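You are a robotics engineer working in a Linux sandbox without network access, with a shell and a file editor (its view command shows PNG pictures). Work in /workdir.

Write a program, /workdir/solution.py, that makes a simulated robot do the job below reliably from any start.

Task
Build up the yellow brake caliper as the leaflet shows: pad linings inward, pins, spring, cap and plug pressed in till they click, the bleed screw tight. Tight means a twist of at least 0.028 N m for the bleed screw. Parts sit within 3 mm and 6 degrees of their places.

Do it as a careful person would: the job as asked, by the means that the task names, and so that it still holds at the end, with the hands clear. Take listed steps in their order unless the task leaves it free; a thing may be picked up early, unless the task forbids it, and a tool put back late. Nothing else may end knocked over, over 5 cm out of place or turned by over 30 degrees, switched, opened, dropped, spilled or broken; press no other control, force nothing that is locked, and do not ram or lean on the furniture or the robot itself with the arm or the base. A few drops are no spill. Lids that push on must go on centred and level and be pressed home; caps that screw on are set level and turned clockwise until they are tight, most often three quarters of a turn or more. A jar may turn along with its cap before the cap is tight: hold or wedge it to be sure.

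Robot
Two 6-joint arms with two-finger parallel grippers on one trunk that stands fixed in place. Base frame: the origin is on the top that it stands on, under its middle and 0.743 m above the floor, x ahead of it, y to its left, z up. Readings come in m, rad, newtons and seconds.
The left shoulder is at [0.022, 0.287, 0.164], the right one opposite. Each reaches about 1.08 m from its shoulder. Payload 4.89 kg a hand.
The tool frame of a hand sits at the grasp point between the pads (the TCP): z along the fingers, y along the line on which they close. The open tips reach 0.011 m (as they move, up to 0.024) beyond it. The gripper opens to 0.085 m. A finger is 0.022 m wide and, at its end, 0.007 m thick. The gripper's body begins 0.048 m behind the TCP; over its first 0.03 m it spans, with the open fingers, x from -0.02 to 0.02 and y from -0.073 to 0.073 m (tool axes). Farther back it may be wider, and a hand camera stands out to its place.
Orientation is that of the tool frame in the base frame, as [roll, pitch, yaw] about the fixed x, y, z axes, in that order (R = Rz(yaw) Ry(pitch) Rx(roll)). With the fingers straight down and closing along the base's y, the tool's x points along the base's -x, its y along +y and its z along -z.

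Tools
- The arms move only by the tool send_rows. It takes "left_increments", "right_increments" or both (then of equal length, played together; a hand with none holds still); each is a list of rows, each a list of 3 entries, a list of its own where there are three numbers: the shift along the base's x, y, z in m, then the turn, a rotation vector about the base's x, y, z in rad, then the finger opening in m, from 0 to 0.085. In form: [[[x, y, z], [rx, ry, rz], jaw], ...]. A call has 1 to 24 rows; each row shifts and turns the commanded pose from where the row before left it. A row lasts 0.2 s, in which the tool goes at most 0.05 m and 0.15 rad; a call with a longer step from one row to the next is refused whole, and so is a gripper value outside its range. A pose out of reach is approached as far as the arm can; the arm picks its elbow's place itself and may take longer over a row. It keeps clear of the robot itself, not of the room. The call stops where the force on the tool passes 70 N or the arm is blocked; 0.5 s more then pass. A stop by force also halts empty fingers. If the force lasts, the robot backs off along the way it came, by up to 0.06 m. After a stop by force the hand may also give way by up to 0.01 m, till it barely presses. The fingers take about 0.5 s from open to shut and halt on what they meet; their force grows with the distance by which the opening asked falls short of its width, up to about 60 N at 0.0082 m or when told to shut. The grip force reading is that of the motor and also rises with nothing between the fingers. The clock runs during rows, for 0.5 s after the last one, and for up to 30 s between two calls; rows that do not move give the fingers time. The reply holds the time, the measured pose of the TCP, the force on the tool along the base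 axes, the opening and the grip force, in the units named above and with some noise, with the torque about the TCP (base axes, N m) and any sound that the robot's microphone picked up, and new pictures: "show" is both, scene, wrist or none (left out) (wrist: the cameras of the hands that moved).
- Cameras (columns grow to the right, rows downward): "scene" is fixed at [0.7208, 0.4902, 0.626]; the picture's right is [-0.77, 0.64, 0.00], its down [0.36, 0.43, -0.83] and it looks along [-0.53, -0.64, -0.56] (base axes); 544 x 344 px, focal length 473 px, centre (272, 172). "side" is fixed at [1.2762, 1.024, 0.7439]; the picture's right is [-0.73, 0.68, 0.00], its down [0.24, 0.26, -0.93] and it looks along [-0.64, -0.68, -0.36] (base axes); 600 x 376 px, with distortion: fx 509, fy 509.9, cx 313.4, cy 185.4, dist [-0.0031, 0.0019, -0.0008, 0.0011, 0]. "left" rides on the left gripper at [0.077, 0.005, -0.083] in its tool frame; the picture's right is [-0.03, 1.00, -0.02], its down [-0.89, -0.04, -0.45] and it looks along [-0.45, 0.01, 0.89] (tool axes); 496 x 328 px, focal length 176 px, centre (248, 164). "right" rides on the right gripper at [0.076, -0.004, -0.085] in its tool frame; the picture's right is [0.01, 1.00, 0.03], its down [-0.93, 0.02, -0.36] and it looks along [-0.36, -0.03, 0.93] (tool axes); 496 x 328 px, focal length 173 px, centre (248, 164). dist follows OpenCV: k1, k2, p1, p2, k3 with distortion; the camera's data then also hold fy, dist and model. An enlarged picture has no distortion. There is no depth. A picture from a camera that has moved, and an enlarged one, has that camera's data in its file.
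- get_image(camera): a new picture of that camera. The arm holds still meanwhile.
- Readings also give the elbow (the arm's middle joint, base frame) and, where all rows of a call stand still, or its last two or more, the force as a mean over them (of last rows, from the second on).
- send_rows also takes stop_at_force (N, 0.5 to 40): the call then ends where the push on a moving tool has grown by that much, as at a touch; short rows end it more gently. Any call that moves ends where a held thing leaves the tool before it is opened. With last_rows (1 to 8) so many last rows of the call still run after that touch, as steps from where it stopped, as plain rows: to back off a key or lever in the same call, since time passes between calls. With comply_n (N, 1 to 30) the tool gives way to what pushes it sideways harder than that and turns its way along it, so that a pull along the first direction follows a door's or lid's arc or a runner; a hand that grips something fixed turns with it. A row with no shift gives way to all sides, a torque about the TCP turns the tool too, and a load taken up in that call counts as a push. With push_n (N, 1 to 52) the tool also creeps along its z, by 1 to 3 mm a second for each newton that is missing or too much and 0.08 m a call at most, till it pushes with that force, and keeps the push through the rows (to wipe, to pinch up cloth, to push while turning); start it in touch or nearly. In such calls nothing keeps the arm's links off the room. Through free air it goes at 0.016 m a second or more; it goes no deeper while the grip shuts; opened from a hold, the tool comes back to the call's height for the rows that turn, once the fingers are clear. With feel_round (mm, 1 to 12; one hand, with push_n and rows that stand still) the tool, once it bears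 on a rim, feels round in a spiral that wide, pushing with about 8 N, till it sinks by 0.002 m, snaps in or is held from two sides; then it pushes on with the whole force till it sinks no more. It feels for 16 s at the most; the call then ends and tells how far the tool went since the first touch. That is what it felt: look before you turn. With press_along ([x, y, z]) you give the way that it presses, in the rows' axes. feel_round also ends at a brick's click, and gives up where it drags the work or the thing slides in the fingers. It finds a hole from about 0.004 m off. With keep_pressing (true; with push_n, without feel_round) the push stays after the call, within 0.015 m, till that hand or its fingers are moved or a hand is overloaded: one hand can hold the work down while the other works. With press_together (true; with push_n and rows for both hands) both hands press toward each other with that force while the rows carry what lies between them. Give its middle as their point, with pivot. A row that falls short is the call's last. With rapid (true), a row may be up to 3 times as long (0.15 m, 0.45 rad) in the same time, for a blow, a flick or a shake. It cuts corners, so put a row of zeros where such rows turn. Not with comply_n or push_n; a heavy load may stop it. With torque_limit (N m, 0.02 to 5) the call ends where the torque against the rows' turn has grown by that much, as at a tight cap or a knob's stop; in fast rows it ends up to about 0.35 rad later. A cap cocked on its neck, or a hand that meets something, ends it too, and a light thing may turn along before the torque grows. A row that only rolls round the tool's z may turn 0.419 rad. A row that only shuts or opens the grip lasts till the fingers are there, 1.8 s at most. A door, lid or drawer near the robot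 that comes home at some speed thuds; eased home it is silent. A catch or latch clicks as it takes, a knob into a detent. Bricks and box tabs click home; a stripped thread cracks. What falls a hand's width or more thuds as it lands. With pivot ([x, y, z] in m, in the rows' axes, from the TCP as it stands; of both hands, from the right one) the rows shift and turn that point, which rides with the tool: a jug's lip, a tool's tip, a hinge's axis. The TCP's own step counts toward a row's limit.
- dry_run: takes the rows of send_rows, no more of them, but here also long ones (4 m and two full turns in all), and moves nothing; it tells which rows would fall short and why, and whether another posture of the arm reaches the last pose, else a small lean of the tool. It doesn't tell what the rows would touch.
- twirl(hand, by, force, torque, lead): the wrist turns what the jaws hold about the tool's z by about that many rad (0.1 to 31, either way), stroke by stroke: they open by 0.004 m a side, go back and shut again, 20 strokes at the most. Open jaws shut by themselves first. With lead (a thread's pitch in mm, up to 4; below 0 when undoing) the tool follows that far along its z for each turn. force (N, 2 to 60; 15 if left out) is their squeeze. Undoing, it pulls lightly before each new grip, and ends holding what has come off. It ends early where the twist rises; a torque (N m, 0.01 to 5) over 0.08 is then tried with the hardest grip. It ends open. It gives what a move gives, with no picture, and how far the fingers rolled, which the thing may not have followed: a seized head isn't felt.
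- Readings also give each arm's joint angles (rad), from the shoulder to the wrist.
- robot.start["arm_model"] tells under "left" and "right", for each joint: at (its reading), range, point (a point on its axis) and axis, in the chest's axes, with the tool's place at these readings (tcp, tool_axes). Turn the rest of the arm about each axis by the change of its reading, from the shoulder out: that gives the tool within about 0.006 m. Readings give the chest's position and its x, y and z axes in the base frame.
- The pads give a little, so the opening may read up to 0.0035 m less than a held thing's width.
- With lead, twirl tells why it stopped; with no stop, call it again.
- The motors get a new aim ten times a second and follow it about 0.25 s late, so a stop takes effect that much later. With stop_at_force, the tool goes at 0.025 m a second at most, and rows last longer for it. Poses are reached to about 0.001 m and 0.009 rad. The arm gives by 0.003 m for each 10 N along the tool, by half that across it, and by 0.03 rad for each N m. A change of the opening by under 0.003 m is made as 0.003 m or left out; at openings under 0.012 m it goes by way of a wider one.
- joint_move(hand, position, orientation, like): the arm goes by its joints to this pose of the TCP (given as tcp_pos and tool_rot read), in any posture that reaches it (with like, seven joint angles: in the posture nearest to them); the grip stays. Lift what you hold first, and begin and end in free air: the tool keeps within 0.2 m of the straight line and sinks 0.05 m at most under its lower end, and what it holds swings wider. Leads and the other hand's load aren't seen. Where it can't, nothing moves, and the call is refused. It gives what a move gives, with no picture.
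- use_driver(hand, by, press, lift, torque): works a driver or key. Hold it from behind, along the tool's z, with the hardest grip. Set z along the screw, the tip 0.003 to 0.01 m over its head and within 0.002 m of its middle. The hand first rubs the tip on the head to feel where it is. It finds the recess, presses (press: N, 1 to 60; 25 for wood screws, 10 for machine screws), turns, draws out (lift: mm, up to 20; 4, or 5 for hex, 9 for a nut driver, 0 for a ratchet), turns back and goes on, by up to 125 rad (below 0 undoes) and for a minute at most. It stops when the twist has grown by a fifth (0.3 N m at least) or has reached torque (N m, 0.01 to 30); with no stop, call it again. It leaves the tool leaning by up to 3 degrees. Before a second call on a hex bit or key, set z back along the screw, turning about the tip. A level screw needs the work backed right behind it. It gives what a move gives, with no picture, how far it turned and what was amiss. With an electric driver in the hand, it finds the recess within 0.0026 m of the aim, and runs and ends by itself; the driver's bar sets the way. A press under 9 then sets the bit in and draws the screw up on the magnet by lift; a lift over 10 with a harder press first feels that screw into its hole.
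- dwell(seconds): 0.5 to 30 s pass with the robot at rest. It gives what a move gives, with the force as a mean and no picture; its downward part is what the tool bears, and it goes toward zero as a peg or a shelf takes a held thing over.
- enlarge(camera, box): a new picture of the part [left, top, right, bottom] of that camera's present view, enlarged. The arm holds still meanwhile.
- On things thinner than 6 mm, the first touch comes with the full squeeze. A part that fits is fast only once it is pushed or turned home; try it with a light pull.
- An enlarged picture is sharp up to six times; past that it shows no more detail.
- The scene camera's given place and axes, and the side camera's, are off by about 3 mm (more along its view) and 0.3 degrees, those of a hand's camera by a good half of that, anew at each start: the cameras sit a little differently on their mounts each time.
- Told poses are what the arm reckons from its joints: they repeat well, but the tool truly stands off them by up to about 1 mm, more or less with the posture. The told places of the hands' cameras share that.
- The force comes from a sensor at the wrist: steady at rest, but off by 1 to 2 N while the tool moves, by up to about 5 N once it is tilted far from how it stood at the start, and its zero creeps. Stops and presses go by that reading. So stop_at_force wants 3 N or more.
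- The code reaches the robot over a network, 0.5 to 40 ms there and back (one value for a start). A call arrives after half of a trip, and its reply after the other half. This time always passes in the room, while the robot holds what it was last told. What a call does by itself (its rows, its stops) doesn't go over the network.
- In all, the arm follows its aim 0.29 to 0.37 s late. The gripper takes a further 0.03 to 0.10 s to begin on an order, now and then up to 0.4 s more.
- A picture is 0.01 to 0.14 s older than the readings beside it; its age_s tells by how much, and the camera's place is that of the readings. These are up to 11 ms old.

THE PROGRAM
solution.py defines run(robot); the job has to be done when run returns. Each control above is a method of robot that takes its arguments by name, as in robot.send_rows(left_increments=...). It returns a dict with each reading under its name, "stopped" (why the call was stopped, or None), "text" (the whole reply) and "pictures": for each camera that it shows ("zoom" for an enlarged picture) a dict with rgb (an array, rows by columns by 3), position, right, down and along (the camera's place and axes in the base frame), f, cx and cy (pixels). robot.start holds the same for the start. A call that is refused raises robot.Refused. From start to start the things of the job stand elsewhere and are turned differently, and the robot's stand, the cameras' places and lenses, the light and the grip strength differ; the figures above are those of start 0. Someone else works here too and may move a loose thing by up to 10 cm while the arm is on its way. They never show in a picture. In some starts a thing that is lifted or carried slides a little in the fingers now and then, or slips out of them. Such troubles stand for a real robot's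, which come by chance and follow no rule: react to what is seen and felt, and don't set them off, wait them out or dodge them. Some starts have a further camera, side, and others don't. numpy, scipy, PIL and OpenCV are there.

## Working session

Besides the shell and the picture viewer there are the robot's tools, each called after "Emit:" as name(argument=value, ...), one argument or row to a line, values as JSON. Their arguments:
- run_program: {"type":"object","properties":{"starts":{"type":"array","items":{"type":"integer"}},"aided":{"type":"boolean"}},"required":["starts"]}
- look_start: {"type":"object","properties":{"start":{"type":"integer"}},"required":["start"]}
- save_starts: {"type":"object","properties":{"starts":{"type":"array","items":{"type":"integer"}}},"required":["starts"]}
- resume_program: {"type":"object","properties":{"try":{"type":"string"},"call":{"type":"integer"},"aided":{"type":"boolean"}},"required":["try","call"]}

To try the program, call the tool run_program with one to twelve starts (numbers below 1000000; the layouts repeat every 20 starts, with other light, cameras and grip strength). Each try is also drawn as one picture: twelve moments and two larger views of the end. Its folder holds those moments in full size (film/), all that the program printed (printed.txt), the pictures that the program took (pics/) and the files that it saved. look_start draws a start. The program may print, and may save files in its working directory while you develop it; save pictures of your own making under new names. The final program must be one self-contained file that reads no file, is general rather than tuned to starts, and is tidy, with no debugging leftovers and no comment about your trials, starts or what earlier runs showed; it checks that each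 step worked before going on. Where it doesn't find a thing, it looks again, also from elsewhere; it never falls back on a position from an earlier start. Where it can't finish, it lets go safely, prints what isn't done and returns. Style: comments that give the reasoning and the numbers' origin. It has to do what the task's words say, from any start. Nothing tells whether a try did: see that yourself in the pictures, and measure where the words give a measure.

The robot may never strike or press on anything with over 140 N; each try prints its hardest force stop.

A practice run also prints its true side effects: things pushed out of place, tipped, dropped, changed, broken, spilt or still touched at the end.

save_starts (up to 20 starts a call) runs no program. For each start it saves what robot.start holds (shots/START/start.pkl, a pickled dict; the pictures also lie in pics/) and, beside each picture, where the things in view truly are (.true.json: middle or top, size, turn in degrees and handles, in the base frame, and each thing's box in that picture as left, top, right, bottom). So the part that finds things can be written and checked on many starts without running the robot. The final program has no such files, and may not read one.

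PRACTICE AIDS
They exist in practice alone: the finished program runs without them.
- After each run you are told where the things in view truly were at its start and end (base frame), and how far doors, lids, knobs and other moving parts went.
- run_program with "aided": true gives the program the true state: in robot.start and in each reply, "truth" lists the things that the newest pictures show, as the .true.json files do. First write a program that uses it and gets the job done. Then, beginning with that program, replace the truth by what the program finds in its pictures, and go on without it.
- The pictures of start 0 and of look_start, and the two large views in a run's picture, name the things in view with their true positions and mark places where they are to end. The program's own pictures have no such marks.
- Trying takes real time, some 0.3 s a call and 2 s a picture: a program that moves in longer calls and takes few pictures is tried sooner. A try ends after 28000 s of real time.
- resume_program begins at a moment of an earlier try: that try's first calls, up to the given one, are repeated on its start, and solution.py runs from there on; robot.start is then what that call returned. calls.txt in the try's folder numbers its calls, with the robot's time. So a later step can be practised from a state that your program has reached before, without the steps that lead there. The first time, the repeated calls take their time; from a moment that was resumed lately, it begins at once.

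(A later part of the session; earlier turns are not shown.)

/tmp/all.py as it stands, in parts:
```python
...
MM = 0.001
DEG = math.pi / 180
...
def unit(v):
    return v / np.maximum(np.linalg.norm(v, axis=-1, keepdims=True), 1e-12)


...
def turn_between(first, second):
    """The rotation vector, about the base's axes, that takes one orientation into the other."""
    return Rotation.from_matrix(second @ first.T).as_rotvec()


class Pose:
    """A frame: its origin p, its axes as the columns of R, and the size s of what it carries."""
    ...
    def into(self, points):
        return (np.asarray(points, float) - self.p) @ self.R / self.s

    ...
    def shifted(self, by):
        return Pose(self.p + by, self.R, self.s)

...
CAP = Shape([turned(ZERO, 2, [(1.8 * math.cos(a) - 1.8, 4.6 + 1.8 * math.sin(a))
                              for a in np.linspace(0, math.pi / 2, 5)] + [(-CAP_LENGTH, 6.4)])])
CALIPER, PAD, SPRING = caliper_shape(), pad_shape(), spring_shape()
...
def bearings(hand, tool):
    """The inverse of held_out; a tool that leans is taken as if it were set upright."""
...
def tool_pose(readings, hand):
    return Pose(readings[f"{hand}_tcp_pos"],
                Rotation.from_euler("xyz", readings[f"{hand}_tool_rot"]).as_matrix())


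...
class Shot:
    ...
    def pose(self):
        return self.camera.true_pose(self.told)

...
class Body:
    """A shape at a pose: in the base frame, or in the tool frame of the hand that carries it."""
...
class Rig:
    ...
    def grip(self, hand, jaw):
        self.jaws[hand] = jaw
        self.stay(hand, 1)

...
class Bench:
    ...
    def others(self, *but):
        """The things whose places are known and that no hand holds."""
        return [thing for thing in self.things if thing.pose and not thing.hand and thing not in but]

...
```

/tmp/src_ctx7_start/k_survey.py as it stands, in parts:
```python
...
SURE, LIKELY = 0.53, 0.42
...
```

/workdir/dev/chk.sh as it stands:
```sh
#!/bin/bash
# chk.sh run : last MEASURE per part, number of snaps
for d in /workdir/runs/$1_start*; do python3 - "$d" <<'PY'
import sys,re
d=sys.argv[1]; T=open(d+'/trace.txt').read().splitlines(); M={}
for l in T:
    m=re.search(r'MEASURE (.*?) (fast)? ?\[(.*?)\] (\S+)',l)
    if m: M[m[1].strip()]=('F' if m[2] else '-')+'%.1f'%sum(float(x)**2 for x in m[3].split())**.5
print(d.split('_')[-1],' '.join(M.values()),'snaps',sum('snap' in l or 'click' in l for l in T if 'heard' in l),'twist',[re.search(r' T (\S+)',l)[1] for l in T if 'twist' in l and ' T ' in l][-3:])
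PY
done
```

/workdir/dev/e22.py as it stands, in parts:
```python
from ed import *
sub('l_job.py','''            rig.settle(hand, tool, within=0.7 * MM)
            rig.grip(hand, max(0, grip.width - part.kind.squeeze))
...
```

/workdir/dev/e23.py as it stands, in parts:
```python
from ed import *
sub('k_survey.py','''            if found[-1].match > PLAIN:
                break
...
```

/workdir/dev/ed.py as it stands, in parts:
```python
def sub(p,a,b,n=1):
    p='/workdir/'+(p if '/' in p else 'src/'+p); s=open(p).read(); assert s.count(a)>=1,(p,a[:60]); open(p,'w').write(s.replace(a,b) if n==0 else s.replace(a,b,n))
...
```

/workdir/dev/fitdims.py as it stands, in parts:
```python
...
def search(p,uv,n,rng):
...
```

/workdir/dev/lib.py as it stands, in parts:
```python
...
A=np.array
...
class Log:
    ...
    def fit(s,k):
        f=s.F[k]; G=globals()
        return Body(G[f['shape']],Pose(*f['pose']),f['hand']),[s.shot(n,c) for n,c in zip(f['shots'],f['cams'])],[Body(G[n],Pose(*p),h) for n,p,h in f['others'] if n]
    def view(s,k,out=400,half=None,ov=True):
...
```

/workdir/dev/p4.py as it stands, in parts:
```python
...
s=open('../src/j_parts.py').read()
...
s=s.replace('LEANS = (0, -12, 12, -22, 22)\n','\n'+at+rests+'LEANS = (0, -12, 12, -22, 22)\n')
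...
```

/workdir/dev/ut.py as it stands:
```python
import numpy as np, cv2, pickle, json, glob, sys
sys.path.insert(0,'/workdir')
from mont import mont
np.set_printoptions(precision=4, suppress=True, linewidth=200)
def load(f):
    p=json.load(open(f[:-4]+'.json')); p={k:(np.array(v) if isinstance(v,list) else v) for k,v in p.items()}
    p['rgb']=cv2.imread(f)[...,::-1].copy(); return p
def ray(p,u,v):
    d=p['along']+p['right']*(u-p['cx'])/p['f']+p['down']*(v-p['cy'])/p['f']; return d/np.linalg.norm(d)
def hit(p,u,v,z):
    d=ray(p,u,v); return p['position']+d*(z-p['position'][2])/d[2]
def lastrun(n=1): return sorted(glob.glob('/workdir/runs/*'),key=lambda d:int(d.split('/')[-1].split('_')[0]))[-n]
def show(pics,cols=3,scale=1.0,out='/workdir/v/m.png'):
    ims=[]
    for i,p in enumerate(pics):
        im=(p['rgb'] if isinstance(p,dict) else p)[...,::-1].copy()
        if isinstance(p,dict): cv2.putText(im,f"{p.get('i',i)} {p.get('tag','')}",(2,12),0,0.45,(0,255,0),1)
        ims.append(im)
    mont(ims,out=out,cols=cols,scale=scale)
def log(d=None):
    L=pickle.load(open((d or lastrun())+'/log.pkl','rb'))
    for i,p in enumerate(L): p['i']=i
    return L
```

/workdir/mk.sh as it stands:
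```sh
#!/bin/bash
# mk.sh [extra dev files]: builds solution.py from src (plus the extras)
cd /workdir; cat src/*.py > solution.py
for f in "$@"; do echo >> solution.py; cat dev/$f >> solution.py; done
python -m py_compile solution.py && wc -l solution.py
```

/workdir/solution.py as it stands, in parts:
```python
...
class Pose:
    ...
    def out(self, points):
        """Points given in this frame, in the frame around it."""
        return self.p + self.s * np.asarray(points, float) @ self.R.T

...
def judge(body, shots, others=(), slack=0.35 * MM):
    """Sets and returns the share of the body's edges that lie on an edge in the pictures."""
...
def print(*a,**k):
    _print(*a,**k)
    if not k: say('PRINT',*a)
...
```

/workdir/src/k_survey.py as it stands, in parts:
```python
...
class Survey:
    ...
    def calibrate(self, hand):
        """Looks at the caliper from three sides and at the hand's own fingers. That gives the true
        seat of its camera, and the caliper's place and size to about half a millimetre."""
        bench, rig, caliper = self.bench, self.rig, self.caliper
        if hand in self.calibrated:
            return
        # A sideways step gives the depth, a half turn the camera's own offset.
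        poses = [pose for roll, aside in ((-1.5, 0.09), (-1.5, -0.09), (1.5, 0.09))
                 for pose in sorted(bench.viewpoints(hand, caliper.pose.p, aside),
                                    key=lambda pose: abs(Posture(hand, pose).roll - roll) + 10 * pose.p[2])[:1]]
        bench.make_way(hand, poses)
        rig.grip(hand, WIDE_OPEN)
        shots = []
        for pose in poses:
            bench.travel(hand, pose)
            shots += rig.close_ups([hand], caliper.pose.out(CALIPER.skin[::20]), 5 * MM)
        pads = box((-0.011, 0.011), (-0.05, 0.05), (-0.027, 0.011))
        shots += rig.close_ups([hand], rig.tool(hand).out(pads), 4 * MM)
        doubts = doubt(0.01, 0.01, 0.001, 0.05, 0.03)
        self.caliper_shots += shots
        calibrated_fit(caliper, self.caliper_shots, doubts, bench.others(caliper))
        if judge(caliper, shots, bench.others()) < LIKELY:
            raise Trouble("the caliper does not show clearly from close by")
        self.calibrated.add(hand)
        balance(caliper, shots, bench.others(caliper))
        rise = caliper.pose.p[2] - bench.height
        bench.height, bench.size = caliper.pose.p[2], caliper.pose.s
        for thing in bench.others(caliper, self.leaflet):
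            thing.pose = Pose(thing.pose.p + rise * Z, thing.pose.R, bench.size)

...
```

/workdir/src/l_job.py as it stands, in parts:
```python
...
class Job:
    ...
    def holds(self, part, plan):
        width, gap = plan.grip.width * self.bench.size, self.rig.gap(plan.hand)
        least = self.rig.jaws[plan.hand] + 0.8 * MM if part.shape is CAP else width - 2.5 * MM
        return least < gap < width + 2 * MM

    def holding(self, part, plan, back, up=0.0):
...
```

Emit:
run_program(
  starts=[217,219],
)

```text
start 217: the program ran to its end; ended at 559 s after 429 calls; force stops 0; side effects: none; picture: runs/052_start217/film.png
truly, at the start (base frame, m): caliper pad middle [0.534, -0.303, 0.047], turned 113.0 degrees; caliper pad middle [0.473, -0.328, 0.047], turned 113.0 degrees; pad pin middle [0.524, 0.083, 0.029], turned 121.0 degrees; pad pin middle [0.5, 0.123, 0.029], turned 121.0 degrees; pad spring middle [0.271, -0.294, 0.011], turned 126.0 degrees; bleed screw middle [0.435, 0.139, 0.022], turned 71.0 degrees; dust cap middle [0.495, 0.155, 0.024], turned -11.0 degrees; inlet plug middle [0.411, 0.179, 0.019], turned -136.0 degrees; small parts block middle [0.483, 0.14, 0.014], turned 121.0 degrees; pad rack middle [0.503, -0.315, 0.012], turned 113.0 degrees; leaflet middle [0.225, 0.054, 0.123], turned 86.0 degrees
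truly, at the end (base frame, m): caliper pad middle [0.49, -0.092, 0.065], turned -86.0 degrees; caliper pad middle [0.453, -0.094, 0.065], turned 95.0 degrees; pad pin middle [0.48, -0.115, 0.092], turned 95.0 degrees; pad pin middle [0.476, -0.07, 0.092], turned 94.0 degrees; pad spring middle [0.471, -0.093, 0.102], turned 95.0 degrees; bleed screw middle [0.424, -0.044, 0.103], turned 128.0 degrees; dust cap middle [0.424, -0.044, 0.115], turned -37.0 degrees; inlet plug middle [0.433, -0.149, 0.1], turned -162.0 degrees
dust cap: the fingers missed it
real 510 s, cpu 84, 109 pictures, 228 MB

start 219: the program ran to its end; ended at 696 s after 556 calls; force stops 0; side effects: none; picture: runs/052_start219/film.png
truly, at the start (base frame, m): caliper pad middle [0.123, 0.279, 0.046], turned 81.0 degrees; caliper pad middle [0.189, 0.269, 0.046], turned 81.0 degrees; pad pin middle [0.115, -0.146, 0.028], turned -126.0 degrees; pad pin middle [0.088, -0.185, 0.028], turned -126.0 degrees; pad spring middle [0.263, 0.106, 0.01], turned -94.0 degrees; bleed screw middle [0.099, -0.251, 0.021], turned -116.0 degrees; dust cap middle [0.031, -0.193, 0.023], turned 76.0 degrees; inlet plug middle [0.072, -0.29, 0.018], turned 130.0 degrees; leaflet middle [0.423, -0.178, 0.131], turned -110.0 degrees; brake cleaner can middle [0.643, 0.477, 0.111], turned -88.0 degrees
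truly, at the end (base frame, m): caliper pad middle [0.122, 0.032, 0.065], turned 84.0 degrees; caliper pad middle [0.159, 0.028, 0.065], turned -96.0 degrees; pad pin middle [0.137, 0.053, 0.092], turned -96.0 degrees; pad pin middle [0.132, 0.008, 0.092], turned -96.0 degrees; pad spring middle [0.14, 0.03, 0.101], turned -96.0 degrees; bleed screw middle [0.178, -0.027, 0.102], turned 89.0 degrees; dust cap middle [0.178, -0.027, 0.114], turned 87.0 degrees; inlet plug middle [0.189, 0.078, 0.1], turned 158.0 degrees
real 635 s, cpu 85, 110 pictures, 230 MB
```

```bash
cd /workdir && ./mk.sh && cmp solution.py dev/final051.txt; dev/chk.sh 052; T=runs/052_start217/trace.txt; n=$(grep -n "fingers missed" $T | head -1 | cut -d: -f1); sed -n "$((n-10)),$((n))p" $T | cut -c1-160; sed -n "$n,\$p" $T | grep -A8 PLAN | cut -c1-160;  grep "calibrated_fit" runs/052_start219/trace.txt | cut -c1-200; grep -n "def calibrated_fit" -A22 src/*.py | cut -d- -f3- ; grep -n "^def judge" -A25 src/*.py | cut -d- -f3-; cat > dev/t54.py <<'E'
from lib import *
import sys
for d in sorted(glob.glob('/workdir/runs/052_*')+glob.glob('/workdir/runs/049_*')+glob.glob('/workdir/runs/046_*')):
    L=Log(d); out=[]; seen={}
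    for k,f in enumerate(L.F):
        if f['caller']=='calibrated_fit' and f['shape']=='CALIPER': seen[f['shots'][-1]]=k
    for k in list(seen.values())[-2:]:
        b,shots,o=L.fit(k); out.append((shots[-1].camera.name[0],round(judge(b,shots[-4:],o+[b]),2),[round(float(judge(b,[s],o+[b])),2) for s in shots[-4:]]))
    print(d.split('_')[-1],*out)
E
cd dev; python t54.py | sed 's/np.float64//g'
```

```text
2313 solution.py
start217 -0.7 -1.0 F0.7 F0.6 F0.1 F0.1 F0.1 F0.7 snaps 5 twist ['0.17', '0.17', '0.18']
start219 -0.9 -0.6 F0.3 F0.4 F0.1 F0.5 F0.3 F0.7 snaps 5 twist ['0.09', '0.09', '0.09']
 500.2 PLAN dust cap left   lean 0 cost 0.00 short 0.000 [[0.28, 0.49, 0.05, 0.02], [0.68, 0.57, 0.14, 0.24]]
 500.2  way left [ 0.79  0.67  0.17 -0.16] [0.28 0.49 0.1  0.02] room [1. 1.] top 0.17 n 11
 506.6 take travel l 11  [494.6, 154.6, 96.5] F [-0.2, -0.3, 0.1] gap 22.3 0.0 
 506.6  fit#316 match_among CAP [493.5, 154.4, 31.4] [0.0, -0.0, 14.3] s0.982 d[-1.4, -0.1, -0.0] m0.91 n129 ['le96']
 506.6  fit#317 match_among CAP [493.5, 154.5, 31.4] [0.0, -0.0, 14.3] s0.982 d[0.0, -0.1, -0.0] m0.90 n129 ['le96']
 507.8 take settle l 2  [493.3, 154.1, 72.3] F [0.0, -0.2, 0.2] gap 22.3 0.1 
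 509.6 attempt take l 1 {'stop_at_force': 7.0} [493.9, 154.6, 46.2] F [-0.3, -0.1, 0.3] gap 22.3 0.0 
 511.4 shut_on grip l 1  [493.9, 154.6, 46.3] F [-0.2, -0.2, 0.4] gap 7.6 49.8 
 512.5 take grip l 1  [493.9, 154.6, 46.3] F [-0.3, -0.1, 0.2] gap 22.3 0.3 
 513.6 attempt take l 2  [493.5, 154.7, 96.9] F [0.1, -0.1, 0.5] gap 22.3 0.0 
 513.6 PRINT dust cap: the fingers missed it
 522.2 PLAN dust cap left   lean 0 cost 0.00 short 0.000 [[0.28, 0.49, 0.05, -0.22], [0.68, 0.57, 0.14, -0.29]]
 522.2  way left [0.24 0.57 0.19 0.24] [ 0.28  0.49  0.1  -0.22] room [1. 1.] top 0.17 n 5
 528.0 take travel l 5  [493.8, 154.1, 96.2] F [-0.1, 0.2, 0.5] gap 22.3 0.0 
 528.0  fit#379 match_among CAP [493.9, 154.1, 30.9] [-0.0, 0.0, 90.6] s0.982 d[-0.3, 0.1, -0.0] m1.00 n129 ['le102']
 528.0  fit#380 match_among CAP [493.9, 154.1, 30.9] [-0.0, 0.0, 90.6] s0.982 d[-0.3, 0.1, -0.0] m1.00 n129 ['le102']
 529.3 take settle l 2  [494.2, 154.0, 71.1] F [0.0, 0.1, 0.6] gap 22.3 0.3 
 531.0 attempt take l 1 {'stop_at_force': 7.0} [493.5, 153.6, 46.3] F [0.0, -0.4, 0.0] gap 22.3 0.0 
 531.9 take settle l 1  [494.2, 154.2, 46.0] F [-0.3, 0.1, 0.2] gap 22.3 0.2 
 533.4 shut_on grip l 1  [494.2, 154.2, 46.0] F [-0.3, -0.1, 0.3] gap 7.9 35.3 
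  11.6  fit#6 calibrated_fit CALIPER [141.1, 29.2, -4.2] [-0.0, -0.0, -96.4] s0.990 d[1.9, 0.1, -6.8] m0.55 n8869 ['sc9', 'ri10', 'le11', 'si12', 'sc0', 'ri1', 'le2', 'le4', 'ri5', 'le6', 'ri7', 'sc8'
  11.6  fit#8 calibrated_fit CALIPER [140.4, 29.2, -5.4] [-0.0, -0.0, -96.4] s0.991 d[-0.6, -0.0, -1.2] m0.68 n8866 ['sc9', 'ri10', 'le11', 'si12', 'sc0', 'ri1', 'le2', 'le4', 'ri5', 'le6', 'ri7', 'sc
  41.3  fit#37 calibrated_fit CALIPER [141.6, 30.1, -2.3] [0.0, 0.0, -96.4] s0.990 d[1.2, 0.9, 3.1] m0.71 n12962 ['sc9', 'ri10', 'le11', 'si12', 'ri28', 'ri29', 'ri30', 'ri31']
  41.3  fit#38 calibrated_fit CALIPER [141.6, 30.1, -2.1] [0.0, 0.0, -96.4] s0.990 d[0.1, -0.0, 0.1] m0.71 n12927 ['sc9', 'ri10', 'le11', 'si12', 'ri28', 'ri29', 'ri30', 'ri31']
 152.8  fit#147 calibrated_fit CALIPER [141.2, 30.1, -2.9] [0.0, 0.0, -96.5] s0.989 d[-0.1, -0.4, -0.8] m0.63 n16000 ['sc9', 'ri10', 'le11', 'si12', 'ri28', 'ri29', 'ri30', 'ri31', 'le49', 'le50', 'le
 152.8  fit#149 calibrated_fit CALIPER [141.2, 30.1, -2.7] [0.0, -0.0, -96.5] s0.989 d[0.0, 0.0, 0.2] m0.63 n16016 ['sc9', 'ri10', 'le11', 'si12', 'ri28', 'ri29', 'ri30', 'ri31', 'le49', 'le50', 'le51
src/f_search.py:244:def calibrated_fit(body, shots, doubts, others):
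    """A fit that solves the mounting errors of the shots' cameras as well, if it comes out well.
    One that is off by more than a fit reaches is brought near by a search in its picture alone."""
    before = {shot.camera: shot.camera.error for shot in shots}
    fit(body, shots, doubts, 2 * NEAR, others, calibrate=True)
    for shot in shots:
        if judge(body, [shot], others) < LIKELY and body.points > 300:
            seen = match_among(body.shape, [body.pose], [shot], 0.035, doubt(5 * MM, 5 * MM, 0.005, 0.005), others)
            if seen.match > LIKELY:
                shot.camera.error = shot.camera.error + (*(body.pose.p - seen.pose.p) @ shot.told.R, *ZERO)
    if fit(body, shots, doubts, NEAR, others, calibrate=True) < LIKELY:
        for camera, error in before.items():
            camera.error = error


def right_way_round(body, shots, doubts, others=()):
    """Settles the way that a nearly symmetric thing faces, by fitting it both ways."""
    twin = Body(body.shape, spun(body.pose, [180])[0])
    if fit(twin, shots, doubts, NEAR, others) > fit(body, shots, doubts, NEAR, others):
        body.pose, body.match = twin.pose, twin.match


src/e_vision.py:226:def judge(body, shots, others=(), slack=0.35 * MM):
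    """Sets and returns the share of the body's edges that lie on an edge in the pictures."""
    hits = [np.zeros(0)]
    for shot in shots:
        found = edge_equations(body, shot, others, 1.5 * slack)
        if found is not None:
            hits.append(found[1] * (np.abs(found[0]) < found[4] / 1.5))
    hits = np.concatenate(hits)
    body.points, body.match = len(hits), float(hits.sum() / max(len(hits), 12))
    return body.match


start127 ('l', 0.66, [0.68, 0.65, 0.67, 0.58]) ('r', 0.7, [0.74, 0.68, 0.69, 0.66])
start128 ('r', 0.66, [0.69, 0.64, 0.66, 0.62]) ('l', 0.62, [0.57, 0.64, 0.64, 0.68])
start129 ('r', 0.73, [0.75, 0.69, 0.74, 0.74]) ('l', 0.73, [0.71, 0.73, 0.73, 0.79])
start130 ('l', 0.62, [0.62, 0.6, 0.63, 0.69]) ('r', 0.64, [0.64, 0.64, 0.65, 0.58])
start131 ('r', 0.6, [0.58, 0.61, 0.6, 0.59]) ('l', 0.68, [0.66, 0.66, 0.7, 0.73])
start132 ('s', 0.64, [0.61, 0.64, 0.63, 0.65]) ('r', 0.64, [0.64, 0.64, 0.65, 0.54])
start133 ('r', 0.69, [0.66, 0.71, 0.7, 0.74]) ('l', 0.69, [0.67, 0.69, 0.69, 0.79])
start134 ('s', 0.63, [0.61, 0.68, 0.53, 0.66]) ('r', 0.68, [0.69, 0.68, 0.68, 0.58])
start139 ('r', 0.65, [0.64, 0.67, 0.62, 0.74]) ('l', 0.67, [0.74, 0.69, 0.55, 0.71])
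start143 ('r', 0.67, [0.68, 0.67, 0.65, 0.67]) ('l', 0.66, [0.71, 0.63, 0.61, 0.74])
start153 ('r', 0.71, [0.68, 0.75, 0.7, 0.82]) ('l', 0.67, [0.66, 0.64, 0.69, 0.78])
start163 ('r', 0.68, [0.67, 0.69, 0.67, 0.68]) ('l', 0.62, [0.66, 0.56, 0.62, 0.67])
start200 ('r', 0.62, [0.63, 0.65, 0.62, 0.5]) ('l', 0.7, [0.69, 0.68, 0.71, 0.75])
start201 ('s', 0.68, [0.66, 0.67, 0.62, 0.74]) ('r', 0.69, [0.71, 0.7, 0.68, 0.57])
start202 ('s', 0.66, [0.59, 0.74, 0.58, 0.72]) ('l', 0.68, [0.7, 0.62, 0.71, 0.81])
start203 ('r', 0.68, [0.67, 0.69, 0.68, 0.71]) ('l', 0.76, [0.81, 0.73, 0.72, 0.81])
start204 ('l', 0.73, [0.72, 0.71, 0.77, 0.79]) ('r', 0.7, [0.72, 0.68, 0.69, 0.67])
start205 ('r', 0.56, [0.56, 0.54, 0.58, 0.56]) ('l', 0.65, [0.58, 0.66, 0.68, 0.75])
start206 ('r', 0.73, [0.72, 0.72, 0.75, 0.72]) ('l', 0.61, [0.59, 0.62, 0.61, 0.72])
start207 ('l', 0.67, [0.67, 0.65, 0.69, 0.63]) ('r', 0.72, [0.77, 0.72, 0.67, 0.75])
start208 ('r', 0.7, [0.73, 0.66, 0.7, 0.66]) ('l', 0.71, [0.69, 0.7, 0.73, 0.8])
start209 ('l', 0.64, [0.61, 0.67, 0.64, 0.67]) ('r', 0.72, [0.7, 0.73, 0.73, 0.77])
start210 ('l', 0.66, [0.67, 0.63, 0.67, 0.72]) ('r', 0.67, [0.67, 0.7, 0.65, 0.71])
start211 ('r', 0.7, [0.72, 0.68, 0.72, 0.59]) ('l', 0.65, [0.65, 0.65, 0.64, 0.72])
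start217 ('r', 0.68, [0.66, 0.72, 0.69, 0.56]) ('l', 0.66, [0.66, 0.65, 0.68, 0.74])
start219 ('r', 0.7, [0.7, 0.66, 0.73, 0.74]) ('l', 0.55, [0.71, 0.55, 0.41, 0.52])
```

```bash
cd /workdir && python - <<'E'
import glob,re
R=[]
for f in sorted(glob.glob('runs/0[345]*/trace.txt')):
    T=open(f).read()
    if 'PLAN dust cap' not in T: continue
    t=T[T.index('PLAN dust cap'):]; s=re.search(r' s(\d\.\d+)',t)
    g=[(float(a),float(b)) for a,b in re.findall(r'gap (\S+) (\S+)',t) if 3<float(a)<11]
    if g: R.append((min(a for a,b in g),max(a for a,b in g),min(b for a,b in g),max(b for a,b in g),s and s[1],f.split('/')[1]))
R.sort(); print(len(R)); [print(r) for r in R[:14]+R[-4:]]; print(sorted(r[2] for r in R)[:12])
E
cd dev; cat > t55.py <<'E'
from lib import *
L=Log('052_start219'); ims=L.view(149,500,0.1)[-4:]; show(ims,4)
b,shots,o=L.fit(149)
for sh in shots[-4:]:
    p=L.S[sh.n]; told=Pose(p['position'],np.column_stack([p['right'],p['down'],p['along']]))
    print(sh.n,bearings('left',tool_pose(p['read'],'left')).round(2),(told.into(sh.pose.p)/MM).round(1),(turn_between(told.R,sh.pose.R)@told.R/DEG).round(2))
E
python t55.py; grep -n "LIKELY.*=" ../src/*.py | head -3
```

```text
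95
(6.0, 9.6, 0.0, 28.2, '0.999', '033_start53')
(7.6, 7.9, 35.3, 49.8, '0.982', '052_start217')
(7.6, 9.7, 1.0, 46.3, '1.018', '037_start67')
(7.9, 7.9, 36.5, 37.2, '0.968', '049_start200')
(8.0, 8.0, 38.9, 39.5, '0.999', '036_start73')
(8.1, 8.1, 33.7, 34.6, '0.998', '040_start82')
(8.3, 8.3, 38.2, 38.6, '1.020', '043_start105')
(8.4, 8.4, 25.2, 26.1, '0.983', '041_start97')
(8.4, 8.4, 31.6, 32.0, '0.997', '049_start202')
(8.4, 8.4, 40.4, 40.9, '0.968', '034_start60')
(8.4, 8.4, 46.3, 46.7, '0.997', '040_start84')
(8.5, 8.5, 37.6, 38.7, '0.967', '036_start80')
(8.6, 8.6, 29.0, 29.2, '0.993', '040_start91')
(8.7, 8.7, 22.7, 23.5, '0.999', '046_start133')
(10.7, 10.7, 16.6, 17.4, '1.018', '033_start63')
(10.9, 10.9, 15.1, 15.4, '1.031', '041_start96')
(10.9, 10.9, 15.6, 15.9, '1.019', '040_start85')
(10.9, 10.9, 16.7, 17.3, '1.018', '046_start127')
[0.0, 1.0, 10.7, 11.7, 12.9, 13.0, 13.3, 13.7, 13.8, 13.9, 14.2, 14.8]
49 [ 1.05  0.47  0.19 -1.31] [-0.4 -2.1  3.2] [ 0.23 -0.04  0.12]
50 [ 1.2   0.32  0.19 -1.16] [-0.4 -2.1  3.2] [ 0.23 -0.04  0.12]
51 [0.97 0.27 0.19 1.76] [-0.4 -2.1  3.2] [ 0.23 -0.04  0.12]
52 [0.97 0.27 0.19 1.76] [-0.4 -2.1  3.2] [ 0.23 -0.04  0.12]
../src/e_vision.py:222:SURE, LIKELY = 0.53, 0.42
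```

View /workdir/v/m.png

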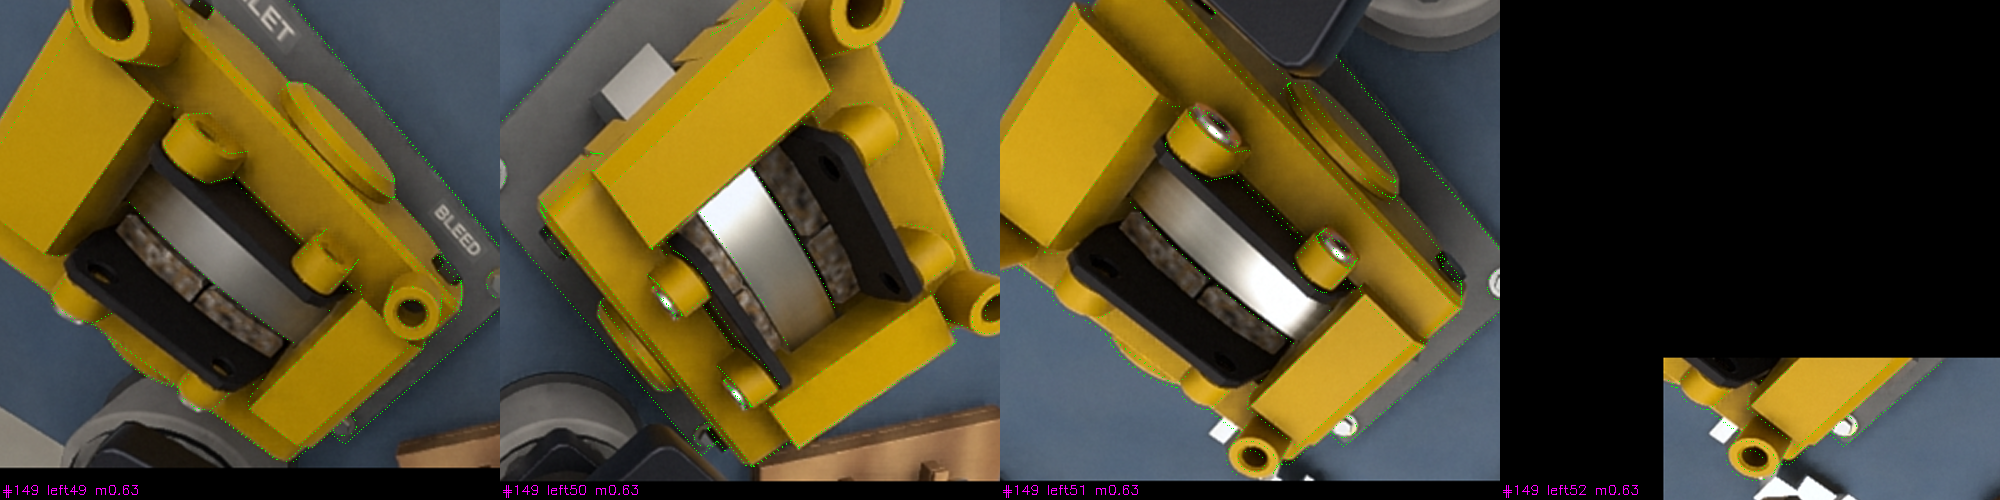

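```bash
cd /workdir/dev && python - <<'E'
from ed import *
sub('l_job.py','''        width, gap = plan.grip.width * self.bench.size, self.rig.gap(plan.hand)
        least = self.rig.jaws[plan.hand] + 0.8 * MM if part.shape is CAP else width - 2.5 * MM
        return least < gap < width + 2 * MM
''','''        """Whether the fingers' opening is that of the part. The cap flattens, so there the motor's
        force tells: 10 N or more with it, next to none without, as the jaws are not told to shut."""
        width, gap = plan.grip.width * self.bench.size, self.rig.gap(plan.hand)
        flattened = part.shape is CAP and self.rig.readings[f"{plan.hand}_gripper_force"] > 5
        return (flattened or gap > width - 2.5 * MM) and gap < width + 2 * MM
''')
sub('k_survey.py','''        if judge(caliper, shots, bench.others()) < LIKELY:
''','''        # The arm's told pose is off by up to 1 mm, and by another amount in each of the postures.
        if judge(caliper, shots, bench.others(), slack=0.7 * MM) < LIKELY:
''')
E
cat > t56.py <<'E'
from lib import *
for d,k in (('052_start219',149),):
    L=Log(d); b,shots,o=L.fit(k)
    for off in (0,1,2,3,5):
        c=Body(CALIPER,b.pose.shifted(off*MM*unit(A([1.,1,0])))); print(off,[round(judge(c,shots[-4:],o+[c],slack=s*MM),2) for s in (0.35,0.7)])
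E
python t56.py; grep -n "caliper.match\|thing.match" ../src/*.py; cd ..; ./mk.sh debug.py; python dev/lint.py; awk 'length>120' src/*.py
```

```text
0 [0.55, 0.55]
1 [0.32, 0.32]
2 [0.19, 0.19]
3 [0.18, 0.18]
5 [0.14, 0.14]
2382 solution.py
undefined []
unused [] []
```

```bash
cd /workdir && grep -n "^def edge_equations" -A42 src/e_vision.py | cut -d- -f2-; grep -n "slack" src/*.py
```

```text
154:def edge_equations(body, shot, others, reach):
    """For each edge point: its miss in pixels, a weight, and how the miss changes with the body's
    7 and the camera's 6 unknowns. The last value is the reach in pixels."""
    pose, camera = body.pose_in(shot), shot.pose
    points, pixels, normals = outline(body, shot, others)
    if not len(points):
        return None
    local = camera.into(points)
    pixel_reach = max(1.8, reach * shot.f / np.median(local[:, 2]))
    misses, weights = nearest_edges(shot, pixels, normals, pixel_reach)
    weights *= sample(shot.heed, pixels + misses[:, None] * normals)
    pull = np.column_stack([normals, -np.sum(normals * local[:, :2], 1) / local[:, 2]])
    pull *= shot.f / local[:, 2:]
    frame = shot.tools[body.hand].R if body.hand else np.eye(3)
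    push, arm = pull @ camera.R.T @ frame, (points - pose.p) @ frame
    by_body = np.column_stack([push, np.cross(arm, push), np.sum(arm * push, 1)])
    return misses, weights, by_body, np.hstack([-pull, np.cross(pull, local)]), pixel_reach


# How far a fit searches in each of its rounds, for a body known to 4 mm or to 1.5 mm.
NEAR, FINE = MM * np.array([4, 3, 2, 1.2, 0.7]), MM * np.array([2, 1.2, 0.6])


def fit(body, shots, doubts, reaches, others=(), calibrate=False, hinge=None):
    """Moves the body onto its edges in the shots, searching so far (m) in each round. The doubts
    hold at the origin and along the axes of hinge, where something holds the body there. With
    calibrate, the cameras' mounting errors are solved too, with the finger pads as a gauge."""
    first = body.pose
    cameras = list({shot.camera: None for shot in shots}) if calibrate else []
    total = np.concatenate([np.zeros(7)] + [camera.error for camera in cameras])
    prior = np.diag(np.concatenate([np.maximum(doubts, 1e-6)] + [camera.doubts for camera in cameras]) ** -2.0)
    motion = np.eye(7)
    if hinge:
        motion[:3, :3] = motion[3:6, 3:6] = hinge.R.T
        motion[:3, 3:6] = hinge.R.T @ np.cross(np.eye(3), hinge.p - first.p).T
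    prior[:7, :7] = motion.T @ prior[:7, :7] @ motion
    for reach in reaches:
        blocks = []
        for shot in shots:
            gauges = [shot.fingers[shot.camera.name]] if calibrate and shot.camera.name in HANDS else []
            for thing in [body] + gauges:
                found = edge_equations(thing, shot, others, reach)
                if found is None:
src/e_vision.py:226:def judge(body, shots, others=(), slack=0.35 * MM):
src/e_vision.py:230:        found = edge_equations(body, shot, others, 1.5 * slack)
src/k_survey.py:103:        if judge(caliper, shots, bench.others(), slack=0.7 * MM) < LIKELY:
```

```bash
cd /workdir/dev && sed -i 's/(0.35,0.7)/(0.35,1.0,1.2,1.5)/' t56.py && python t56.py; sed -i 's/slack=0.7 \* MM/slack=1.2 * MM/' ../src/k_survey.py; cd ..; ./mk.sh debug.py
```

```text
0 [0.55, 0.66, 0.69, 0.75]
1 [0.32, 0.46, 0.55, 0.66]
2 [0.19, 0.28, 0.36, 0.46]
3 [0.18, 0.24, 0.28, 0.33]
5 [0.14, 0.18, 0.22, 0.27]
2382 solution.py
```

Emit:
run_program(
  starts=[222,223,224,226,227,228,230,233,237,239],
)

```text
start 222: the program ran to its end; ended at 568 s after 448 calls; force stops 0; side effects: none; picture: runs/053_start222/film.png
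truly, at the start (base frame, m): caliper pad middle [0.452, -0.355, 0.044], turned 127.0 degrees; caliper pad middle [0.399, -0.395, 0.044], turned 127.0 degrees; pad pin middle [0.564, 0.041, 0.026], turned 125.0 degrees; pad pin middle [0.537, 0.08, 0.026], turned 125.0 degrees; pad spring middle [0.376, -0.259, 0.008], turned 113.0 degrees; bleed screw middle [0.47, 0.092, 0.019], turned 55.0 degrees; dust cap middle [0.506, 0.131, 0.021], turned 46.0 degrees; inlet plug middle [0.443, 0.131, 0.016], turned 153.0 degrees; small parts block middle [0.519, 0.097, 0.011], turned 125.0 degrees; pad rack middle [0.426, -0.375, 0.009], turned 127.0 degrees; leaflet middle [0.175, -0.053, 0.12], turned 88.0 degrees
truly, at the end (base frame, m): caliper pad middle [0.449, -0.154, 0.063], turned 91.0 degrees; caliper pad middle [0.486, -0.152, 0.063], turned -89.0 degrees; pad pin middle [0.475, -0.175, 0.09], turned 91.0 degrees; pad pin middle [0.475, -0.129, 0.09], turned 91.0 degrees; pad spring middle [0.468, -0.152, 0.1], turned 91.0 degrees; bleed screw middle [0.423, -0.1, 0.101], turned -137.0 degrees; dust cap middle [0.423, -0.1, 0.113], turned 31.0 degrees; inlet plug middle [0.425, -0.207, 0.098], turned 119.0 degrees
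real 602 s, cpu 75, 103 pictures, 225 MB

start 223: the program ran to its end; ended at 632 s after 505 calls; force stops 0; side effects: none; picture: runs/053_start223/film.png
truly, at the start (base frame, m): caliper pad middle [0.066, 0.225, 0.047], turned -52.0 degrees; caliper pad middle [0.12, 0.266, 0.047], turned -52.0 degrees; pad pin middle [0.129, -0.152, 0.029], turned -78.0 degrees; pad pin middle [0.139, -0.2, 0.029], turned -78.0 degrees; pad spring middle [0.265, 0.158, 0.01], turned -86.0 degrees; bleed screw middle [0.198, -0.237, 0.021], turned -24.0 degrees; dust cap middle [0.107, -0.25, 0.024], turned -46.0 degrees; inlet plug middle [0.208, -0.285, 0.018], turned -5.0 degrees; leaflet middle [0.494, 0.128, 0.13], turned -103.0 degrees; pad rack middle [0.093, 0.245, 0.012], turned -52.0 degrees
truly, at the end (base frame, m): caliper pad middle [0.113, 0.049, 0.066], turned 95.0 degrees; caliper pad middle [0.151, 0.052, 0.066], turned -85.0 degrees; pad pin middle [0.124, 0.073, 0.094], turned -85.0 degrees; pad pin middle [0.128, 0.027, 0.094], turned -85.0 degrees; pad spring middle [0.132, 0.051, 0.104], turned -85.0 degrees; bleed screw middle [0.182, 0.0, 0.105], turned -67.0 degrees; dust cap middle [0.182, 0.0, 0.118], turned -26.0 degrees; inlet plug middle [0.172, 0.109, 0.102], turned 18.0 degrees
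real 658 s, cpu 85, 104 pictures, 232 MB

start 224: the program ran to its end; ended at 569 s after 425 calls; force stops 0; side effects: none; picture: runs/053_start224/film.png
truly, at the start (base frame, m): caliper pad middle [0.182, -0.267, 0.045], turned -98.0 degrees; caliper pad middle [0.116, -0.258, 0.045], turned -98.0 degrees; pad pin middle [0.095, 0.166, 0.028], turned 97.0 degrees; pad pin middle [0.089, 0.213, 0.028], turned 97.0 degrees; pad spring middle [0.03, -0.254, 0.009], turned 91.0 degrees; dust cap middle [0.128, 0.26, 0.022], turned 99.0 degrees; inlet plug middle [0.029, 0.301, 0.017], turned -125.0 degrees; pad rack middle [0.149, -0.263, 0.01], turned 82.0 degrees
truly, at the end (base frame, m): caliper pad middle [0.116, -0.042, 0.064], turned 93.0 degrees; caliper pad middle [0.154, -0.041, 0.064], turned -87.0 degrees; pad pin middle [0.14, -0.019, 0.091], turned 93.0 degrees; pad pin middle [0.142, -0.064, 0.091], turned 93.0 degrees; pad spring middle [0.135, -0.042, 0.101], turned 93.0 degrees; bleed screw middle [0.089, 0.009, 0.102], turned -148.0 degrees; dust cap middle [0.089, 0.009, 0.114], turned 100.0 degrees; inlet plug middle [0.095, -0.097, 0.099], turned -159.0 degrees
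real 589 s, cpu 71, 102 pictures, 223 MB

start 226: the program ran to its end; ended at 631 s after 511 calls; force stops 0; side effects: none; picture: runs/053_start226/film.png
truly, at the start (base frame, m): caliper pad middle [0.054, 0.135, 0.044], turned 90.0 degrees; caliper pad middle [0.123, 0.135, 0.044], turned 90.0 degrees; pad pin middle [0.221, -0.234, 0.025], turned -83.0 degrees; pad pin middle [0.227, -0.283, 0.025], turned -83.0 degrees; pad spring middle [0.194, 0.23, 0.006], turned -93.0 degrees; bleed screw middle [0.283, -0.326, 0.017], turned -40.0 degrees; dust cap middle [0.198, -0.328, 0.02], turned -157.0 degrees; inlet plug middle [0.29, -0.376, 0.015], turned -92.0 degrees; leaflet middle [0.44, -0.158, 0.129], turned -90.0 degrees; brake cleaner can middle [0.564, 0.404, 0.108], turned -78.0 degrees
truly, at the end (base frame, m): caliper pad middle [0.154, -0.053, 0.064], turned -91.0 degrees; caliper pad middle [0.115, -0.052, 0.064], turned 89.0 degrees; pad pin middle [0.128, -0.028, 0.092], turned -91.0 degrees; pad pin middle [0.128, -0.076, 0.092], turned -91.0 degrees; pad spring middle [0.134, -0.052, 0.102], turned -91.0 degrees; bleed screw middle [0.179, -0.108, 0.103], turned -14.0 degrees; dust cap middle [0.179, -0.108, 0.116], turned -142.0 degrees; inlet plug middle [0.181, 0.003, 0.1], turned -101.0 degrees
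real 674 s, cpu 90, 108 pictures, 222 MB

start 227: the program ran to its end; ended at 592 s after 458 calls; force stops 0; side effects: none; picture: runs/053_start227/film.png
truly, at the start (base frame, m): caliper pad middle [0.51, -0.217, 0.042], turned 116.0 degrees; caliper pad middle [0.449, -0.247, 0.042], turned 116.0 degrees; pad pin middle [0.307, 0.134, 0.024], turned 126.0 degrees; pad pin middle [0.279, 0.173, 0.024], turned 126.0 degrees; pad spring middle [0.312, -0.215, 0.005], turned 114.0 degrees; bleed screw middle [0.21, 0.183, 0.016], turned -77.0 degrees; dust cap middle [0.265, 0.249, 0.019], turned -33.0 degrees; inlet plug middle [0.181, 0.222, 0.013], turned -127.0 degrees; pad rack middle [0.48, -0.232, 0.006], turned 116.0 degrees; leaflet middle [0.184, -0.262, 0.121], turned 124.0 degrees; small parts block middle [0.259, 0.189, 0.008], turned 126.0 degrees
truly, at the end (base frame, m): caliper pad middle [0.329, -0.041, 0.061], turned 131.0 degrees; caliper pad middle [0.357, -0.016, 0.061], turned -50.0 degrees; pad pin middle [0.363, -0.042, 0.089], turned 131.0 degrees; pad pin middle [0.332, -0.007, 0.089], turned 131.0 degrees; pad spring middle [0.343, -0.029, 0.099], turned 131.0 degrees; bleed screw middle [0.273, -0.016, 0.1], turned -93.0 degrees; dust cap middle [0.273, -0.016, 0.112], turned -63.0 degrees; inlet plug middle [0.344, -0.099, 0.097], turned -153.0 degrees
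real 652 s, cpu 81, 108 pictures, 230 MB

start 228: the program ran to its end; ended at 533 s after 436 calls; force stops 0; side effects: none; picture: runs/053_start228/film.png
truly, at the start (base frame, m): caliper pad middle [0.505, -0.363, 0.05], turned 139.0 degrees; caliper pad middle [0.46, -0.415, 0.05], turned 139.0 degrees; pad pin middle [0.516, 0.032, 0.032], turned 74.0 degrees; pad pin middle [0.529, 0.08, 0.032], turned 74.0 degrees; pad spring middle [0.301, -0.373, 0.013], turned 84.0 degrees; bleed screw middle [0.494, 0.141, 0.024], turned 89.0 degrees; dust cap middle [0.578, 0.101, 0.026], turned -30.0 degrees; inlet plug middle [0.507, 0.189, 0.021], turned 172.0 degrees; small parts block middle [0.53, 0.105, 0.016], turned 74.0 degrees; pad rack middle [0.483, -0.389, 0.014], turned 139.0 degrees; leaflet middle [0.279, -0.018, 0.141], turned 84.0 degrees
truly, at the end (base frame, m): caliper pad middle [0.474, -0.153, 0.07], turned 86.0 degrees; caliper pad middle [0.512, -0.156, 0.07], turned -95.0 degrees; pad pin middle [0.496, -0.178, 0.098], turned 85.0 degrees; pad pin middle [0.5, -0.131, 0.098], turned 85.0 degrees; pad spring middle [0.492, -0.154, 0.108], turned 85.0 degrees; bleed screw middle [0.451, -0.095, 0.109], turned 166.0 degrees; dust cap middle [0.451, -0.095, 0.122], turned -48.0 degrees; inlet plug middle [0.442, -0.206, 0.106], turned 124.0 degrees
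second pin: it is no longer where it was seen
real 588 s, cpu 86, 114 pictures, 228 MB

start 230: the program ran to its end; ended at 650 s after 481 calls; force stops 0; side effects: none; picture: runs/053_start230/film.png
truly, at the start (base frame, m): caliper pad middle [0.147, -0.28, 0.041], turned 44.0 degrees; caliper pad middle [0.101, -0.232, 0.041], turned 44.0 degrees; pad pin middle [0.219, 0.097, 0.024], turned 101.0 degrees; pad pin middle [0.21, 0.143, 0.024], turned 101.0 degrees; pad spring middle [0.006, -0.292, 0.006], turned 113.0 degrees; bleed screw middle [0.154, 0.179, 0.016], turned 146.0 degrees; dust cap middle [0.21, 0.207, 0.019], turned -165.0 degrees; inlet plug middle [0.145, 0.225, 0.014], turned 65.0 degrees; small parts block middle [0.2, 0.164, 0.009], turned 101.0 degrees
truly, at the end (base frame, m): caliper pad middle [0.157, -0.05, 0.06], turned -90.0 degrees; caliper pad middle [0.12, -0.05, 0.06], turned 90.0 degrees; pad pin middle [0.145, -0.027, 0.087], turned 90.0 degrees; pad pin middle [0.144, -0.072, 0.087], turned 89.0 degrees; pad spring middle [0.138, -0.049, 0.096], turned 90.0 degrees; bleed screw middle [0.095, 0.003, 0.097], turned -32.0 degrees; dust cap middle [0.095, 0.003, 0.109], turned -178.0 degrees; inlet plug middle [0.095, -0.101, 0.095], turned 55.0 degrees
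real 679 s, cpu 88, 103 pictures, 223 MB

start 233: the program ran to its end; ended at 2388 s after 1080 calls; force stops 0; side effects: none; picture: runs/053_start233/film.png
truly, at the start (base frame, m): caliper pad middle [0.17, 0.236, 0.042], turned 77.0 degrees; caliper pad middle [0.235, 0.222, 0.042], turned 77.0 degrees; pad pin middle [0.127, -0.155, 0.024], turned -126.0 degrees; pad pin middle [0.1, -0.194, 0.024], turned -126.0 degrees; pad spring middle [0.337, 0.197, 0.006], turned -103.0 degrees; dust cap middle [0.041, -0.194, 0.019], turned 105.0 degrees; inlet plug middle [0.083, -0.3, 0.014], turned 51.0 degrees; leaflet middle [0.404, -0.134, 0.117], turned -74.0 degrees; brake cleaner can middle [0.629, 0.516, 0.093], turned -87.0 degrees
truly, at the end (base frame, m): caliper pad middle [0.12, 0.056, 0.061], turned 85.0 degrees; caliper pad middle [0.158, 0.053, 0.061], turned -95.0 degrees; pad pin middle [0.132, 0.032, 0.088], turned -95.0 degrees; pad pin middle [0.135, 0.078, 0.088], turned -95.0 degrees; pad spring middle [0.536, 0.121, 0.003], turned -116.0 degrees; bleed screw middle [0.111, -0.261, 0.016], turned -93.0 degrees; dust cap middle [0.04, -0.194, 0.019], turned 105.0 degrees; inlet plug middle [0.083, -0.3, 0.014], turned 51.0 degrees
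spring: the fingers missed it
spring: it slipped out of the fingers
spring: it was not found
spring: neither hand has room to take it
spring: neither hand has room to take it
Stopped: the spring could not be put in. Not fitted: spring, bleed screw, inlet plug, dust cap
real 2976 s, cpu 1508, 409 pictures, 274 MB

start 237: the program ran to its end; ended at 533 s after 443 calls; force stops 0; side effects: none; picture: runs/053_start237/film.png
truly, at the start (base frame, m): caliper pad middle [0.534, -0.303, 0.047], turned 113.0 degrees; caliper pad middle [0.473, -0.328, 0.047], turned 113.0 degrees; pad pin middle [0.524, 0.083, 0.029], turned 121.0 degrees; pad pin middle [0.5, 0.123, 0.029], turned 121.0 degrees; pad spring middle [0.271, -0.294, 0.011], turned 126.0 degrees; bleed screw middle [0.435, 0.139, 0.022], turned 71.0 degrees; dust cap middle [0.495, 0.155, 0.024], turned -11.0 degrees; inlet plug middle [0.411, 0.179, 0.019], turned -136.0 degrees; small parts block middle [0.483, 0.14, 0.014], turned 121.0 degrees; pad rack middle [0.503, -0.315, 0.012], turned 113.0 degrees; leaflet middle [0.225, 0.054, 0.123], turned 86.0 degrees
truly, at the end (base frame, m): caliper pad middle [0.454, -0.094, 0.065], turned 94.0 degrees; caliper pad middle [0.49, -0.092, 0.065], turned -85.0 degrees; pad pin middle [0.479, -0.115, 0.092], turned 94.0 degrees; pad pin middle [0.476, -0.07, 0.092], turned 95.0 degrees; pad spring middle [0.471, -0.093, 0.102], turned 94.0 degrees; bleed screw middle [0.424, -0.044, 0.103], turned 129.0 degrees; dust cap middle [0.424, -0.044, 0.115], turned 6.0 degrees; inlet plug middle [0.433, -0.149, 0.1], turned -162.0 degrees
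dust cap: it is no longer where it was seen
real 563 s, cpu 83, 110 pictures, 230 MB

start 239: the program ran to its end; ended at 1140 s after 930 calls; force stops 0; side effects: none; picture: runs/053_start239/film.png
truly, at the start (base frame, m): caliper pad middle [0.123, 0.279, 0.046], turned 81.0 degrees; caliper pad middle [0.189, 0.269, 0.046], turned 81.0 degrees; pad pin middle [0.115, -0.146, 0.028], turned -126.0 degrees; pad pin middle [0.088, -0.185, 0.028], turned -126.0 degrees; pad spring middle [0.263, 0.106, 0.01], turned -94.0 degrees; dust cap middle [0.031, -0.193, 0.023], turned 76.0 degrees; inlet plug middle [0.072, -0.29, 0.018], turned 130.0 degrees; leaflet middle [0.423, -0.178, 0.131], turned -110.0 degrees; brake cleaner can middle [0.643, 0.477, 0.111], turned -88.0 degrees
truly, at the end (base frame, m): caliper pad middle [0.16, 0.029, 0.065], turned -96.0 degrees; caliper pad middle [0.122, 0.031, 0.065], turned 83.0 degrees; pad pin middle [0.132, 0.008, 0.092], turned -96.0 degrees; pad pin middle [0.137, 0.053, 0.092], turned -96.0 degrees; pad spring middle [0.14, 0.03, 0.101], turned -96.0 degrees; bleed screw middle [0.178, -0.027, 0.102], turned 88.0 degrees; dust cap middle [0.178, -0.027, 0.114], turned 83.0 degrees; inlet plug middle [0.189, 0.078, 0.1], turned 159.0 degrees
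front pad: stopped in row 5 (right hand): the held thing left the tool; the commanded pose is now the measured one
second pin: the fingers missed it
second pin: the fingers missed it
second pin: the fingers missed it
real 1159 s, cpu 243, 272 pictures, 241 MB
```

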